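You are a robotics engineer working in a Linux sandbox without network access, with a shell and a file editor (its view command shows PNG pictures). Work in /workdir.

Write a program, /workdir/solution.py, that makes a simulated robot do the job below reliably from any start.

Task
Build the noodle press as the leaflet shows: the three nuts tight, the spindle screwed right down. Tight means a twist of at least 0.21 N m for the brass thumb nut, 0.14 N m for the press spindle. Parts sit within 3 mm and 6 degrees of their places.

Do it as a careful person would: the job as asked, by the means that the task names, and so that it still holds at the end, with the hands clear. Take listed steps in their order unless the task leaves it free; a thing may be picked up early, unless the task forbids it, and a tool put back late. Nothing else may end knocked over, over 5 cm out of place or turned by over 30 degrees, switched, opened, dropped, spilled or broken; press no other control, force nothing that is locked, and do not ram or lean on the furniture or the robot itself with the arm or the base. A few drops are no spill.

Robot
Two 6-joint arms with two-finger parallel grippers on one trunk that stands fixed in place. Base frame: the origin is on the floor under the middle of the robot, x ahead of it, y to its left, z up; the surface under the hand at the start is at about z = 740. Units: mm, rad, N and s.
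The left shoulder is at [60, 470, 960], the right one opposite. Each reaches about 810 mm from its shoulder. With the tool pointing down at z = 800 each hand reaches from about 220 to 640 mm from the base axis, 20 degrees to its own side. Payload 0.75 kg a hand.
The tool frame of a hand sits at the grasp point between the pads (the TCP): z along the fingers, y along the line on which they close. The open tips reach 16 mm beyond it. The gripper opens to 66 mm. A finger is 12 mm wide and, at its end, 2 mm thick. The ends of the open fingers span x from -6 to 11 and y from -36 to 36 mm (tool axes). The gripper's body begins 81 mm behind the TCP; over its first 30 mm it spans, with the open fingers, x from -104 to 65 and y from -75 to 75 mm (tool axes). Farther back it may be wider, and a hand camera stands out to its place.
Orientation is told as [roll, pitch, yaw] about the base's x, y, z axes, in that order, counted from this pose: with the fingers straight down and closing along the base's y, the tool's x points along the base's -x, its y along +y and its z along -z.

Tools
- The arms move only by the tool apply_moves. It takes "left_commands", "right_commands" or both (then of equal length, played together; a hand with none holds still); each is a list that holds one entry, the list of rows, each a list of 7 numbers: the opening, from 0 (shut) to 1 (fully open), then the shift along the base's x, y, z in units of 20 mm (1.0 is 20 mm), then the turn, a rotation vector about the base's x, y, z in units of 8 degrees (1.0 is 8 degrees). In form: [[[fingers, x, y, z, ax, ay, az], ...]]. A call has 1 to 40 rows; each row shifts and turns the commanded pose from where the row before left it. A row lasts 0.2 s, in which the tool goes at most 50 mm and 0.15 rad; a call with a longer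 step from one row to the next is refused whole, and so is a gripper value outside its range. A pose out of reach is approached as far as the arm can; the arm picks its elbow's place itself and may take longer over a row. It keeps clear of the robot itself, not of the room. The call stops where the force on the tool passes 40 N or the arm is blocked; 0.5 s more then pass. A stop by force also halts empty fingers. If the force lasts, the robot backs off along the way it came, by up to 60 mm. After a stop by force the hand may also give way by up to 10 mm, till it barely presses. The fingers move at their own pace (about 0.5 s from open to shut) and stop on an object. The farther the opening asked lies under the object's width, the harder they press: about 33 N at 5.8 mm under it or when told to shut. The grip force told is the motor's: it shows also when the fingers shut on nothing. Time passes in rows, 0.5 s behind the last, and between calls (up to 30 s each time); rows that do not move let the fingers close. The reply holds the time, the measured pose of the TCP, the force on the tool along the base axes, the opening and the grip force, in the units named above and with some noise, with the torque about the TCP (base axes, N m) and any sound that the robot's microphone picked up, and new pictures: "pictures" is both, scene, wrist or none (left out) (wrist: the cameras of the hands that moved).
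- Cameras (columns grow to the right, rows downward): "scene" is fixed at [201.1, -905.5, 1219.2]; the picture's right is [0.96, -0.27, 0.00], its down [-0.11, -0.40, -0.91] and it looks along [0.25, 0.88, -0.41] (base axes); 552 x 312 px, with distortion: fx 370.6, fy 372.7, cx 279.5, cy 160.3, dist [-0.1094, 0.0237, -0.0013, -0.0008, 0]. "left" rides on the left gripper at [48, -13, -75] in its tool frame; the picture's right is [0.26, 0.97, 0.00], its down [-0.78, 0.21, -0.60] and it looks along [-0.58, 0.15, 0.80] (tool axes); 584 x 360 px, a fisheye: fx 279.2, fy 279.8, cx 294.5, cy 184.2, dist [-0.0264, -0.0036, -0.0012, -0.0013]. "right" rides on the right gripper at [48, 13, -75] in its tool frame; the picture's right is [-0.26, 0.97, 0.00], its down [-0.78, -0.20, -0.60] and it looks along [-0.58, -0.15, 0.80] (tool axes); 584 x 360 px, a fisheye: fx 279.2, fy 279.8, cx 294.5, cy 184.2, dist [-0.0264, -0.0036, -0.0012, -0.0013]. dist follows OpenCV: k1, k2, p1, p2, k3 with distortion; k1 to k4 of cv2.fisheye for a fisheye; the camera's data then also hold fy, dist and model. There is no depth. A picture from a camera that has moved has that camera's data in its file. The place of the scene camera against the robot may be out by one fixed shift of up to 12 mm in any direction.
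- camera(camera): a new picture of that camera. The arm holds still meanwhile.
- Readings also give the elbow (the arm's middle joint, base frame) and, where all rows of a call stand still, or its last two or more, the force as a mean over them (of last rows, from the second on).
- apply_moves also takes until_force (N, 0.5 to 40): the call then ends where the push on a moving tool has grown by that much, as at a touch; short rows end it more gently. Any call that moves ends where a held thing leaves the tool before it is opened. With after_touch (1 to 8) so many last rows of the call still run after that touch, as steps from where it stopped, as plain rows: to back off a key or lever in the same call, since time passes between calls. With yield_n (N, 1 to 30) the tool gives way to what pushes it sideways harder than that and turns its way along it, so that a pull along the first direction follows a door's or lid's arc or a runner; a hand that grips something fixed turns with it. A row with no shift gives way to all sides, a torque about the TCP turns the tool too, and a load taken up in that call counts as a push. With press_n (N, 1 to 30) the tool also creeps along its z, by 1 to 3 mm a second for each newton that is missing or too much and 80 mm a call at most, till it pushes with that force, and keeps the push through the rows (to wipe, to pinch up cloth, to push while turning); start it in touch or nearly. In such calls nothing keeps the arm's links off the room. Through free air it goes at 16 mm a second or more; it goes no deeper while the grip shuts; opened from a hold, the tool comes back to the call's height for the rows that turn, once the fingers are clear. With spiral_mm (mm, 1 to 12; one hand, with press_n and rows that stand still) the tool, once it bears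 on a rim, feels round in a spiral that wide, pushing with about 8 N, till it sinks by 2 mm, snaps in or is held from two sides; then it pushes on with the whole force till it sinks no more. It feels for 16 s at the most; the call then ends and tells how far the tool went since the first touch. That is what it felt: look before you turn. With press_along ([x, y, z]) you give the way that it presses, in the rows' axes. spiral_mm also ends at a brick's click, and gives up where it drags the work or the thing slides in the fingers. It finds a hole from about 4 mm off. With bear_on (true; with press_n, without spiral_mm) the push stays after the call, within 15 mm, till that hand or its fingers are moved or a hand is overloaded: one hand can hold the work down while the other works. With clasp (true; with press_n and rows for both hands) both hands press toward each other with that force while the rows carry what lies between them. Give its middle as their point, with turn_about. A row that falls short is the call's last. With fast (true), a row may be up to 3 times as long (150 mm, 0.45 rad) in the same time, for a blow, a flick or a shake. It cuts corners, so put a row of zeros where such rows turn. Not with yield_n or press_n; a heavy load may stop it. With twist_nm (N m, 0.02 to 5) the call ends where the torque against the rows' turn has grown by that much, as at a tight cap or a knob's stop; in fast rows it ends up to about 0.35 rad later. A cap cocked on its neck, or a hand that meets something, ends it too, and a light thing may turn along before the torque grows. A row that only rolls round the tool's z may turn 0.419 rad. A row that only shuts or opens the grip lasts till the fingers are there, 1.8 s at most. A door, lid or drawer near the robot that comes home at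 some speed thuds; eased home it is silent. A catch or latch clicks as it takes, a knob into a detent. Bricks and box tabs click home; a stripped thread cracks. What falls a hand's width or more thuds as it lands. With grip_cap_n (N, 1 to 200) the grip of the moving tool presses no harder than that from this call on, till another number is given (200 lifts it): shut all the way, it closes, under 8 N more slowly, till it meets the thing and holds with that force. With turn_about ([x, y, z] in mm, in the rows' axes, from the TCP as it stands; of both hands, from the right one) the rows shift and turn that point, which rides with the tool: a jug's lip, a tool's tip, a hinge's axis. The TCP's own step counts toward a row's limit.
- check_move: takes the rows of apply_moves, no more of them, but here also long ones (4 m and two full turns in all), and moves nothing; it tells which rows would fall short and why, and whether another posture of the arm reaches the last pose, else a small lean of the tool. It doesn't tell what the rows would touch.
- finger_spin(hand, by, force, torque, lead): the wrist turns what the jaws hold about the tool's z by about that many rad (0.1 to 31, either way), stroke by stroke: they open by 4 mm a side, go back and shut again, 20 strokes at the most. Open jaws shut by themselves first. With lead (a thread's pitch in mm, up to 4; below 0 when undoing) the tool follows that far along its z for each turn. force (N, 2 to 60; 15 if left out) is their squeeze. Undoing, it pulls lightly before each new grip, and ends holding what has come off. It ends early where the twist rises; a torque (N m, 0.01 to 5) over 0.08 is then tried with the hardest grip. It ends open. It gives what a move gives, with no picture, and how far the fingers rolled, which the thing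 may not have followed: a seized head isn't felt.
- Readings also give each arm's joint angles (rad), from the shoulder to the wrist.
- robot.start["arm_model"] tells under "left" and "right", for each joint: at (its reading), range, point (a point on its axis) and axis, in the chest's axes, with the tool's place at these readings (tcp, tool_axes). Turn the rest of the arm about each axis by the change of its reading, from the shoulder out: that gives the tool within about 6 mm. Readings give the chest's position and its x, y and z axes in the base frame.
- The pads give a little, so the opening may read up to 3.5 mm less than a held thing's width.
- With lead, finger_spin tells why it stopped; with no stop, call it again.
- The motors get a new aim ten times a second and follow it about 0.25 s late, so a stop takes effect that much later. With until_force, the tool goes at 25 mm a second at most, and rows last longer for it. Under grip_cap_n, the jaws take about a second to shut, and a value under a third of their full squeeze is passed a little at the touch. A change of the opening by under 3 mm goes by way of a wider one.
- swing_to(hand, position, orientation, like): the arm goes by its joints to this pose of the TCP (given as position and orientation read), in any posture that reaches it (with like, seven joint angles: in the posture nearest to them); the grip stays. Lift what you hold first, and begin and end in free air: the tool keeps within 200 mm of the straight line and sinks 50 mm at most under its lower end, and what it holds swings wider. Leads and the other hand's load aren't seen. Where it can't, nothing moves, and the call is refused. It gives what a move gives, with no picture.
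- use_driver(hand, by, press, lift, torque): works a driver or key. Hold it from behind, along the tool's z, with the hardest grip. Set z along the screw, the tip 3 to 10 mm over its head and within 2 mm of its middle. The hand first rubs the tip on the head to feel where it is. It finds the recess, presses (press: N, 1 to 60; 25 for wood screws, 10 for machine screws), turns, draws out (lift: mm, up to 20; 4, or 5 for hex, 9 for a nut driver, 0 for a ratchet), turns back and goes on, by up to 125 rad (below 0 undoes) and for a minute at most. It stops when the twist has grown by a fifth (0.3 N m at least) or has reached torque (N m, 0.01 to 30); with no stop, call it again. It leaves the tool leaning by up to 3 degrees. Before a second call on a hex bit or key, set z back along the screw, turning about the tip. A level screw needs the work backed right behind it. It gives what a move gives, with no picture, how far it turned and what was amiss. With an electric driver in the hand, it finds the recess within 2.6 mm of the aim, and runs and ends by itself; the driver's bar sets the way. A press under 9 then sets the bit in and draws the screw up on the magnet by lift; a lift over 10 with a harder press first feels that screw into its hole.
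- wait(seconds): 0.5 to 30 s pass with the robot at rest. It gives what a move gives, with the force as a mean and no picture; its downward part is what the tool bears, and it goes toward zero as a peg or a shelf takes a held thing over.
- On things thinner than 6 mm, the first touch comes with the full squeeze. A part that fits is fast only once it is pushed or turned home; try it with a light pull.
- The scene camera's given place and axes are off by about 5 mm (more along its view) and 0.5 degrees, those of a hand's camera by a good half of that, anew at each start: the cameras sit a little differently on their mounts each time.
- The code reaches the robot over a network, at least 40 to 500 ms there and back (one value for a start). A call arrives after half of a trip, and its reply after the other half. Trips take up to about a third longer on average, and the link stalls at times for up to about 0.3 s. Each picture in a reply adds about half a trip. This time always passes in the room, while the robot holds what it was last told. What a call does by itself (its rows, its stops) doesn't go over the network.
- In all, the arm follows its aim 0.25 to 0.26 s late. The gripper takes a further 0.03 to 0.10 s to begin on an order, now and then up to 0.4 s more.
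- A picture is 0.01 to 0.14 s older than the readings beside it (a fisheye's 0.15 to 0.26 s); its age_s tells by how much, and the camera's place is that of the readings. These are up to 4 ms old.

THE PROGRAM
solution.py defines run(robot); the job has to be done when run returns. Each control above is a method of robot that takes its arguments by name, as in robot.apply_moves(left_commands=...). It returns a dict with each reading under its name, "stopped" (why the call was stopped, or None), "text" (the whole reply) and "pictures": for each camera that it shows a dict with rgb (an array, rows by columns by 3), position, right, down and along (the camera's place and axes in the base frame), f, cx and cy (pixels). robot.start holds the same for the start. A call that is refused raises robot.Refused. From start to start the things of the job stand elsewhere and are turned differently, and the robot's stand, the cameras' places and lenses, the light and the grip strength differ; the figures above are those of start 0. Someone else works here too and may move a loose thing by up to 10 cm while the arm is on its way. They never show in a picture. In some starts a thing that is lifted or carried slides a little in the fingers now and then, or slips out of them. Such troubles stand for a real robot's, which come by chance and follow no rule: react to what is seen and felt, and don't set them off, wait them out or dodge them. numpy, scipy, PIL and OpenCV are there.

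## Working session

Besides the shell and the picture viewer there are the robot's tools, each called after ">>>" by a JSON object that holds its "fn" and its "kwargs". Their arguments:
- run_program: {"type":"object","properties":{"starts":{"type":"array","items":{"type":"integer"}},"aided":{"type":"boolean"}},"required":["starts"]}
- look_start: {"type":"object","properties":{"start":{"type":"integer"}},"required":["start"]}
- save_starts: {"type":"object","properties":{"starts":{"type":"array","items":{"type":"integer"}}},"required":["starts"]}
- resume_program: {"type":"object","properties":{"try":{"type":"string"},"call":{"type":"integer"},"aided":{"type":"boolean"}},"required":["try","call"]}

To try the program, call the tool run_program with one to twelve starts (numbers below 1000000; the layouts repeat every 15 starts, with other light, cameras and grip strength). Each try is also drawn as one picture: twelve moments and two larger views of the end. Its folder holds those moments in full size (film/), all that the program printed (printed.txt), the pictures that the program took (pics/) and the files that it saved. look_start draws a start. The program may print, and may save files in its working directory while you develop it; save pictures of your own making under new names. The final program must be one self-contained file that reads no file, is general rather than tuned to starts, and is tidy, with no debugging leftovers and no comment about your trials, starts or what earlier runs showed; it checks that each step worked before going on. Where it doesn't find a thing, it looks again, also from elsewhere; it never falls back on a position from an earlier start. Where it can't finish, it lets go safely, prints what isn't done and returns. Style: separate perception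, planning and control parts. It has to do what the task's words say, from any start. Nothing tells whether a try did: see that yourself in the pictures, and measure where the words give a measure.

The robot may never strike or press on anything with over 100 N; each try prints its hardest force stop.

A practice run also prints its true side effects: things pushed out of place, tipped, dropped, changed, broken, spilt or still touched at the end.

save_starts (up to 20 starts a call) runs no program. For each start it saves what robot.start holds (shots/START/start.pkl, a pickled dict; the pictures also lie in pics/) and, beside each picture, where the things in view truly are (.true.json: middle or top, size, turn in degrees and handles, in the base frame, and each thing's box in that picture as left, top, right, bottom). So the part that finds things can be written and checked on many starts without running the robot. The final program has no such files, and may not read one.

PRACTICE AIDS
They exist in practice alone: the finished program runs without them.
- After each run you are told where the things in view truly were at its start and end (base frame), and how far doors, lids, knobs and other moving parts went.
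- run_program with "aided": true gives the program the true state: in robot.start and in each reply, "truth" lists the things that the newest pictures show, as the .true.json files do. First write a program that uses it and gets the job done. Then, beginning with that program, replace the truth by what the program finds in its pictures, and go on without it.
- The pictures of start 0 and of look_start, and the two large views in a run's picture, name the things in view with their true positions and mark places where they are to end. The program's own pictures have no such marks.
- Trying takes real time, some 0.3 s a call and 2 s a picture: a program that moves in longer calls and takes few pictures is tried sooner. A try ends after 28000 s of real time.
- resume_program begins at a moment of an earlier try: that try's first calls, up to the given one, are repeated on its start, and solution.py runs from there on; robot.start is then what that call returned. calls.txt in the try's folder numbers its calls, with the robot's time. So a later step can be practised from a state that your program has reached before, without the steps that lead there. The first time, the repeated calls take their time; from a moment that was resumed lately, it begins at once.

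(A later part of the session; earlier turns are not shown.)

```bash
cd /workdir; wc -l src/*; cat src/00_head.py src/10_geometry.py src/20_models.py
```

```text
    19 src/00_head.py
   211 src/10_geometry.py
   202 src/20_models.py
   224 src/30_view.py
    24 src/31_sweep.py
   141 src/32_ground.py
   163 src/34_parts.py
   157 src/36_scene.py
   435 src/40_planning.py
    87 src/42_drag.py
   182 src/50_control.py
   456 src/60_job.py
  2301 total
"""Builds the noodle press: perception, planning and control, then the job itself."""

import collections
import functools
import itertools
import math

import cv2
import numpy as np
from scipy.spatial import ConvexHull, cKDTree
from scipy.spatial.transform import Rotation

cv2.setNumThreads(1)


class Setback(Exception):
    """A step did not work out; the job looks again and tries anew."""


# ======================================================================================
# Geometry: poses are 4 x 4 matrices, twists are (rotation vector, shift); mm and rad
# ======================================================================================

X, Y, Z = np.eye(3)
TURN = 2 * np.pi


def unit(v):
    v = np.asarray(v, float)
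    return v / (np.linalg.norm(v, axis=-1, keepdims=True) + 1e-12)


def length(v):
    return np.linalg.norm(v, axis=-1)


def heading(v):
    return math.atan2(v[1], v[0])


def wrapped(angle, period=TURN):
    return (angle + period / 2) % period - period / 2


def rot_x(a):
    c, s = math.cos(a), math.sin(a)
    return np.array([[1, 0, 0], [0, c, -s], [0, s, c]])


def rot_y(a):
    c, s = math.cos(a), math.sin(a)
    return np.array([[c, 0, s], [0, 1, 0], [-s, 0, c]])


def rot_z(a):
    c, s = math.cos(a), math.sin(a)
    return np.array([[c, -s, 0], [s, c, 0], [0, 0, 1]])


def rotation(vector):
    return cv2.Rodrigues(np.array(vector, float))[0]


def rotation_vector(R):
    return Rotation.from_matrix(R).as_rotvec()


def swing(a, b):
    """The shortest rotation that takes direction a to direction b."""
    axis = np.cross(a, b)
    angle = math.atan2(length(axis), np.dot(a, b))
    return rotation(angle * unit(axis if length(axis) > 1e-9 else np.cross(a, [0.6, 0.8, 0.1])))


def pose(R=np.eye(3), p=(0, 0, 0)):
    T = np.eye(4)
    T[:3, :3], T[:3, 3] = R, p
    return T


def inverse(T):
    return pose(T[:3, :3].T, -T[:3, 3] @ T[:3, :3])


def carried(T, points):
    return points @ T[:3, :3].T + T[:3, 3]


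def shifted(T, shift):
    return pose(T[:3, :3], T[:3, 3] + shift)


def nudged(T, twist):
    """T turned about its own origin and shifted, both along the outer axes."""
    return pose(rotation(twist[:3]) @ T[:3, :3], T[:3, 3] + twist[3:])


def twist_between(A, B):
    """The twist for which nudged(A, twist) is B."""
    return np.r_[rotation_vector(B[:3, :3] @ A[:3, :3].T), B[:3, 3] - A[:3, 3]]


def tilt_of(T):
    return math.acos(min(1.0, max(-1.0, T[2, 2])))


def circle(count, phase=0.5):
    a = (np.arange(count) + phase) * TURN / count
    return np.stack([np.cos(a), np.sin(a), 0 * a], 1)


def grid(*axes):
    return np.stack(np.meshgrid(*axes, indexing="ij"), -1).reshape(-1, len(axes)).astype(float)


def span(reach, step):
    """Steps to either side of zero."""
    count = int(reach / step + 1e-6)
    return np.arange(-count, count + 1) * step


# ======================================================================================
# The robot: arm kinematics and the shape of a hand
# ======================================================================================

HANDS = ("left", "right")
SIDE = {"left": 1, "right": -1}
SHOULDER = {hand: np.array([60.0, 470.0 * SIDE[hand], 960.0]) for hand in HANDS}
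UPPER_ARM, ELBOW_BEND = math.hypot(300, 60), math.atan2(60, 300)
FOREARM, HAND_LENGTH = 300.0, 199.7
WORKING_RANGE = np.array([[-2.0, -1.6, 0.56, -2.8, 0.28, -2.8], [2.0, 1.18, 2.9, 2.8, 2.0, 2.8]])
ROLL_LIMIT = 2.9
TOOL_DOWN = np.diag([-1.0, 1.0, -1.0])
FULL_OPENING = 66.0


def forward(hand, q):
    """Elbow, wrist and tool pose at the joint angles q."""
    s = -SIDE[hand]
    waist = rot_z(s * q[0])
    elbow = SHOULDER[hand] + waist @ rot_y(q[1] + ELBOW_BEND)[:, 2] * UPPER_ARM
    fore = waist @ rot_y(q[1] + q[2])
    wrist = elbow + fore[:, 2] * FOREARM
    R = fore @ rot_z(s * q[3]) @ rot_y(q[4]) @ rot_z(s * q[5])
    return elbow, wrist, pose(R, wrist + R[:, 2] * HAND_LENGTH)


def backward(hand, T):
    """Joint angles for a tool pose with the elbow up, or None if it lies out of reach."""
    s = -SIDE[hand]
    w = T[:3, 3] - T[:3, 2] * HAND_LENGTH - SHOULDER[hand]
    d = math.sqrt(w @ w)
    if not 50 < d < UPPER_ARM + FOREARM - 0.01:
        return None
    q0, slope = heading(w), math.atan2(math.hypot(w[0], w[1]), w[2])
    q1 = slope - math.acos((UPPER_ARM ** 2 + d * d - FOREARM ** 2) / (2 * UPPER_ARM * d)) - ELBOW_BEND
    q2 = slope + math.acos((FOREARM ** 2 + d * d - UPPER_ARM ** 2) / (2 * FOREARM * d)) - q1
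    M = (rot_z(q0) @ rot_y(q1 + q2)).T @ T[:3, :3]
    return np.array([s * q0, q1, q2, s * heading(M[:, 2]), tilt_of(M), s * math.atan2(M[2, 1], -M[2, 0])])


def outward(hand, p, lean=0.0, roll=0.0):
    """Tool pose at p with the fingers leaning away from the shoulder."""
    return pose(rot_z(heading(p - SHOULDER[hand])) @ rot_y(np.pi - lean) @ rot_z(roll), p)


def pose_reading(reply, hand):
    R = Rotation.from_euler("xyz", reply[hand + "_orientation"]).as_matrix() @ TOOL_DOWN
    return pose(R, reply[hand + "_position"])


def joint_reading(reply, hand):
    """The coarsely read joint angles, sharpened by the finer reading of the tool's pose."""
    q, weight = np.delete(np.array(reply[hand + "_joint angles"], float), 2), np.repeat([1 / 0.001, 1 / 0.2], 3)
    here = forward(hand, q)[2]
    J = np.stack([twist_between(here, forward(hand, q + d)[2]) for d in np.eye(6) * 1e-4], 1) * weight[:, None] / 1e-4
    return q + np.linalg.solve(J.T @ J + np.eye(6) / 0.003 ** 2, J.T @ (twist_between(here, pose_reading(reply, hand)) * weight))


def camera_pose(picture):
    u, _, vt = np.linalg.svd(np.array([picture["right"], picture["down"], picture["along"]], float).T)
    return pose(u @ vt, picture["position"])


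class Calibration:
    """What lies between an arm's readings and the true places of its tool and camera.

    The values are six joint offsets, a shift of the shoulder and a twist of the camera on its mount.
    """

    def __init__(self, hand, start):
        self.hand, self.picture = hand, start["pictures"][hand]
        self.values, self.expected = np.zeros(15), np.zeros(15)
        self.spread = np.r_[np.radians([1.2, 0.4, 0.4, 3, 2.2, 3]), 7, 5, 4, np.radians([0.3] * 3), 2.5, 2.5, 2.5]
        self.told_mount = inverse(pose_reading(start, hand)) @ camera_pose(self.picture)

    def tool(self, q, values=None):
        values = self.values if values is None else values
        return shifted(forward(self.hand, q + values[:6])[2], values[6:9])

    def joints(self, T):
        q = backward(self.hand, shifted(T, -self.values[6:9]))
        return None if q is None else q - self.values[:6]

    def mount(self, values=None):
        return nudged(self.told_mount, (self.values if values is None else values)[9:])

    def camera_slopes(self, q):
        """How the camera's pose changes with each of the values."""
        here = self.tool(q) @ self.mount()
        moved = [self.values + step for step in np.diag(self.spread * 0.01)]
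        return np.stack([twist_between(here, self.tool(q, v) @ self.mount(v)) for v in moved], 1) / (self.spread * 0.01)


FINGER_TIP, PAD_MIDDLE = 16.0, 3.0
FINGER_CORNERS = {"toe": (8.33, 0.43, 16.38), "heel": (-1.37, -0.1, 14.44), "back": (-27.66, 7.23, -58), "knee": (19.83, 27.61, -43)}
FINGER_EDGES = [("toe", "heel", 0.25, 0.75, 3), ("heel", "back", 0.04, 0.75, 24), ("toe", "knee", 0.06, 0.6, 20)]
FINGER_PIECES = [
    np.array([*FINGER_CORNERS.values(), (19.8, 5.5, -43), (-26, 30, -58), (23, 5.5, -58), (23, 30, -58)]),
    np.array([(19 + 8.5 * c, t, -49 + 8.5 * s) for c, s, _ in circle(8) for t in (5.5, 29)]),
    grid([-30, 23], [8, 35], [-85, -58]),
]
HAND_PIECES = [grid(*sides) for sides in (
    ([-38, 28], [-80, 80], [-105, -73]), ([35, 62], [-24, 24], [-98, -74]), ([-118, -75], [-26, 26], [-145, -98]),
    ([-75, -40], [-15, 15], [-140, -118]), ([-40, 20], [-35, 35], [-170, -100]), ([-45, 45], [-45, 45], [-245, -170]))]


def on_fingers(points, width):
    """Points given as (x, distance from the pad, z) on either finger, in the tool's frame."""
    return [(points + [0, width / 2, 0]) * [1, side, 1] for side in (1, -1)]


# ======================================================================================
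# The things of the job: their shapes, and where they are
# ======================================================================================

TABLE_Z, BOARD_Z = 740.0, 750.0
INSET, OUTSET = 0.2, 0.05
OUTWARDS = np.vstack([circle(12) + 2 * Z, circle(12) - 2 * Z])


def cone_span(start, way, radii, z, near, far):
    """The stretch of each ray, within near and far, that lies inside a cone about the z axis."""
    flare = (radii[1] - radii[0]) / (z[1] - z[0])
    radius, growth = radii[0] + flare * (start[:, 2] - z[0]), flare * way[:, 2]
    a = way[:, 0] ** 2 + way[:, 1] ** 2 - growth ** 2 + 1e-12
    b = start[:, 0] * way[:, 0] + start[:, 1] * way[:, 1] - radius * growth
    square = b * b - a * (start[:, 0] ** 2 + start[:, 1] ** 2 - radius ** 2)
    root = np.sqrt(np.maximum(square, 0))
    first, second = (-b - root) / a, (-b + root) / a
    enter = np.where((a > 0) | (growth > 0), first, -np.inf)
    leave = np.where((a > 0) | (growth <= 0), second, np.inf)
    return np.maximum(enter, near), np.where(square < 0, -np.inf, np.minimum(leave, far))


def steps_between(a, b, spacing, least=1):
    count = max(least, int(round(float(length(np.atleast_1d(np.subtract(b, a)))) / spacing)))
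    return a + np.multiply.outer((np.arange(count) + 0.5) / count, np.subtract(b, a))


def ring(radius, z, spacing):
    return circle(max(8, int(TURN * radius / spacing))) * radius + [0, 0, z]


class Tube:
    """A cylinder or cone about its own z axis, with a bore that ends at `floor`."""

    def __init__(self, radius, z, bore=0.0, floor=None, at=np.eye(4), ends=(0, 1)):
        self.radii, self.bores, self.z = np.ones(2) * radius, np.ones(2) * bore, z
        self.bore_z = (z[0] if floor is None else floor, z[1])
        self.at, self.back, self.ends = at, inverse(at), ends
        self.middle = carried(at, Z * np.mean(z))

    def edges(self, eye, spacing):
        eye = carried(self.back, eye)
        rims = [(r[i], z[i]) for r, z in ((self.radii, self.z), (self.bores, self.bore_z)) for i in self.ends if r[i]]
        points = [ring(r, z, spacing) for r, z in rims]
        tangents = [p[:, [1, 0, 2]] * [-1 / r, 1 / r, 0] for p, (r, _) in zip(points, rims)]
        height = self.z[1] - self.z[0]
        cosine = (self.radii[0] + (self.radii[1] - self.radii[0]) / height * (eye[2] - self.z[0])) / (length(eye[:2]) + 1e-9)
        if abs(cosine) < 1:
            along = max(spacing, spacing * length(eye) / (length(eye[:2]) + 1e-9))
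            for side in (1, -1) if height > along / 2 else ():
                angle = heading(eye) + side * math.acos(cosine)
                low, high = (np.array([r * math.cos(angle), r * math.sin(angle), z]) for r, z in zip(self.radii, self.z))
                points.append(steps_between(low, high, along))
                tangents.append(np.tile(unit(high - low), (len(points[-1]), 1)))
        return carried(self.at, np.vstack(points + [np.zeros((0, 3))])), np.vstack(tangents + [np.zeros((0, 3))]) @ self.at[:3, :3].T

    def hides(self, points, eye):
        start = carried(self.back, points)
        way = carried(self.back, eye) - start
        low, high = ((z - start[:, 2]) / (way[:, 2] + 1e-12) for z in (self.z[0] - OUTSET, self.z[1] + OUTSET))
        near, far = np.maximum(np.minimum(low, high), 0), np.minimum(np.maximum(low, high), 1)
        near, far = cone_span(start, way, self.radii - INSET, self.z, near, far)
        if not self.bores[1]:
            return far > near
        enter, leave = cone_span(start, way, self.bores + INSET, self.bore_z, near, far)
        lowest = start[:, 2] + np.minimum(near * way[:, 2], far * way[:, 2])
        floored = lowest < self.bore_z[0] - INSET if self.bore_z[0] > self.z[0] else False
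        return (far > near) & ((enter > near) | (leave < far) | floored)

    def skin(self, spacing):
        walls = [(self.radii, self.z)] + [(self.bores, self.bore_z)] * int(self.bores[1] > 10)
        rings = [rz for r, z in walls for rz in np.linspace((r[0], z[0]), (r[1], z[1]), 2 + int((z[1] - z[0]) / spacing))]
        faces = [(self.bores[0] * (self.bore_z[0] == self.z[0]), self.radii[0], self.z[0] - 0.1), (self.bores[1], self.radii[1], self.z[1] + 0.1)]
        rings += [(r, z) for inner, outer, z in faces for r in steps_between(inner, outer, spacing)]
        return carried(self.at, np.vstack([ring(r, z, spacing) for r, z in rings]))


class Block:
    """A box; its edges count only along the given axes."""

    def __init__(self, low, high, at=np.eye(4), axes=(0,)):
        self.low, self.high = np.array(low, float), np.array(high, float)
        self.at, self.back, self.axes = at, inverse(at), axes
        self.middle = carried(at, (self.low + self.high) / 2)

    def edges(self, eye, spacing):
        corners = grid(*zip(self.low, self.high))
        lines = [(c, axis) for axis in self.axes for c in corners if c[axis] == self.low[axis]]
        points = [steps_between(c, c + np.eye(3)[axis] * (self.high - self.low), spacing) for c, axis in lines]
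        tangents = [np.tile(self.at[:3, axis], (len(p), 1)) for p, (_, axis) in zip(points, lines)]
        return carried(self.at, np.vstack(points)), np.vstack(tangents)

    def hides(self, points, eye):
        start = carried(self.back, points)
        way = carried(self.back, eye) - start + 1e-12
        margin = np.array([INSET, INSET, -OUTSET])
        a, b = (self.low + margin - start) / way, (self.high - margin - start) / way
        return np.minimum(np.maximum(a, b).min(1), 1) > np.maximum(np.minimum(a, b).max(1), 0)

    def skin(self, spacing):
        low, high = self.low - 0.1 * Z, self.high + 0.1 * Z
        points = grid(*(np.linspace(a, b, 2 + int((b - a) / spacing)) for a, b in zip(low, high)))
        return carried(self.at, points[((points == low) | (points == high)).any(1)])


class Kind:
    """A sort of thing: its solids about the middle of its underside, and its symmetry.

    `spokes` tells how often it repeats about its axis (0: it is round), `either_way` that both ends are alike,
    and `rests` at which tilts (degrees) it can lie on a table.
    """

    def __init__(self, name, solids, colour, count=1, spokes=0, either_way=False, rests=(0,), grain=3.5):
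        self.name, self.solids, self.colour, self.count, self.rests = name, solids, colour, count, rests
        self.spokes, self.either_way = spokes, either_way
        skins = [solid.skin(grain) for solid in solids]
        self.skin, self.pieces = np.vstack(skins), [skin[np.unique((skin @ OUTWARDS.T).argmax(0))] for skin in skins]
        self.hull = self.skin[ConvexHull(self.skin).vertices]
        self.height, self.radius = self.skin[:, 2].max() - 0.1, length(self.skin[:, :2]).max()
        self.middle = Z * self.height / 2
        self.reach = length(self.skin - self.middle).max()

    def edges(self, eye, angle):
        """Points on the edges, about that angle apart as seen from the eye, and their tangents."""
        points, tangents = zip(*(solid.edges(eye, angle * max(60.0, length(solid.middle - eye))) for solid in self.solids))
        return np.vstack(points), np.vstack(tangents)

    def hides(self, points, eye):
        return np.any([solid.hides(points, eye) for solid in self.solids], 0)


ROD_CIRCLE, ROD_TOP, FOOT_RADIUS, FOOT_HEIGHT = 70.5, 149.4, 95.0, 13.0
SPOKES = [pose(rot_z(a)) for a in np.radians([90, 210, 330])]
RODS = [spoke @ pose(p=X * ROD_CIRCLE) for spoke in SPOKES]

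FOOT = Kind("press foot", [Tube(FOOT_RADIUS, (0, FOOT_HEIGHT)), Tube(38.2, (FOOT_HEIGHT + 0.1, 15), 35.7, ends=(1,))]
            + [Tube(4, (FOOT_HEIGHT + 0.1, 95), at=rod, ends=(0,)) for rod in RODS]
            + [Tube(4, (95, 147.3), at=rod, ends=()) for rod in RODS]
            + [Tube(3.25, (147.4, ROD_TOP), at=rod, ends=(1,)) for rod in RODS], "dark", spokes=3, grain=5)
DISH = Kind("catch dish", [Tube((33.9, 44.9), (0, 23), (32.9, 42.3), floor=2.4)], "mirror", rests=(0, 180))
LONG_SLEEVE = Kind("long steel sleeve", [Tube(9.05, (0, 60), 4.6)], "mirror", 3, either_way=True, rests=(0, 90))
HOLDER = Kind("red cup holder", [Tube(39.2, (0, 8), 29.7)] + [Tube(13, (0, 8), 4.7, at=rod) for rod in RODS]
              + [Block((36, -8.8, 0), (63, 8.8, 8), spoke) for spoke in SPOKES], "red", spokes=3, either_way=True)
CUP = Kind("brass cup", [Tube(27.7, (0, 50), 25.4, floor=3), Tube(33.3, (28, 32), 27.65)], "brass", rests=(0, 79, 107, 180))
PISTON = Kind("piston", [Tube(24.55, (0, 12)), Tube(8, (12.1, 62))], "mirror", rests=(0, 108))
SHORT_SLEEVE = Kind("short black sleeve", [Tube(9.05, (0, 45), 4.6)], "dark", 3, either_way=True, rests=(0, 90))
BRIDGE = Kind("blue bridge", [Tube(15.15, (0, 24), 6.3)] + [Tube(13.1, (0, 9), 4.5, at=rod) for rod in RODS]
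              + [Block((11, -8.9, 0), (63, 8.9, 9), spoke) for spoke in SPOKES], "blue", spokes=3, rests=(0, 180))
NUT = Kind("brass thumb nut", [Tube(14.25, (4, 15), 4.15), Tube(9, (0, 3.9), 4.15, ends=(0,))], "brass", 3, rests=(0, 90, 180))
SPINDLE = Kind("press spindle", [Tube(4.8, (0, 15), ends=(0,)), Tube(5.8, (15, 28), ends=()), Tube(10.9, (28, 63)), Tube(10.1, (63.1, 64), ends=(1,)),
                                 Tube(6.5, (-50, 50), at=pose(rot_x(np.pi / 2), Z * 53.6))], "mirror", spokes=2, rests=(0, 86))
PARTS = [DISH, LONG_SLEEVE, HOLDER, CUP, PISTON, SHORT_SLEEVE, BRIDGE, NUT, SPINDLE]
SNUG_PARTS = [LONG_SLEEVE, HOLDER, SHORT_SLEEVE, BRIDGE]

BOARD_HALF = np.array([165.0, 140.0])
BOARD = Kind("parts board", [Block((*-BOARD_HALF, 0), (*BOARD_HALF, BOARD_Z - TABLE_Z), axes=(0, 1))], "wood", spokes=2, grain=30)
PEGS = Kind("pegs", [Tube(3, (10, 22), at=pose(p=p)) for p in grid([-55, -120], [-20, 40, 100], [0])], "wood")
STAND = Kind("spindle stand", [Tube(12, (10, 32), 5.5, at=pose(p=(85, 95, 0)))], "wood")
LEAFLET = Kind("leaflet", [Block((0, -210, -1), (297, 210, 0), pose(rot_y(-1.085)), axes=(0, 1))], "paper", grain=12)
LEAFLET.pieces = [np.vstack([LEAFLET.skin[::7], grid([0, 140], np.linspace(-210, 210, 9), [0])])]
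ROBOT_STAND = Kind("robot's stand", [Block((120, -560, 790), (165, 560, 840))]
                   + [Tube(90, (840, 930), at=pose(p=SHOULDER[hand] * [1, 1, 0])) for hand in HANDS], "dark", grain=15)

FLAT = np.array([1e-4, 1e-4, 0.05, 2.0, 2.0, 0.05])


class Thing:
    """One thing, with its pose. Riders are the parts that have been mounted on it."""

    def __init__(self, kind, T, spread=FLAT):
        self.kind, self.T, self.riders = kind, T, []
        self.expect(spread)

    def expect(self, spread, frame=None):
        """Takes the pose as right within the spread, a twist about the frame's origin in the frame's axes."""
        frame = pose(p=self.T[:3, 3]) if frame is None else frame
        lever = np.block([[np.eye(3), np.zeros((3, 3))], [np.cross(np.eye(3), frame[:3, 3] - self.T[:3, 3]).T, np.eye(3)]])
        self.expected, self.firmness = self.T, np.kron(np.eye(2), frame[:3, :3].T) @ lever / np.array(spread)[:, None]

    def move_to(self, T):
        for rider in self.riders:
            rider.T = T @ inverse(self.T) @ rider.T
        self.T = T

    @property
    def group(self):
        return [self] + self.riders

    @property
    def middle(self):
        return carried(self.T, self.kind.middle)

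    @property
    def skin(self):
        return carried(self.T, self.kind.skin)

    def hides(self, points, eye):
        back = inverse(self.T)
        return self.kind.hides(carried(back, points), carried(back, eye))
```

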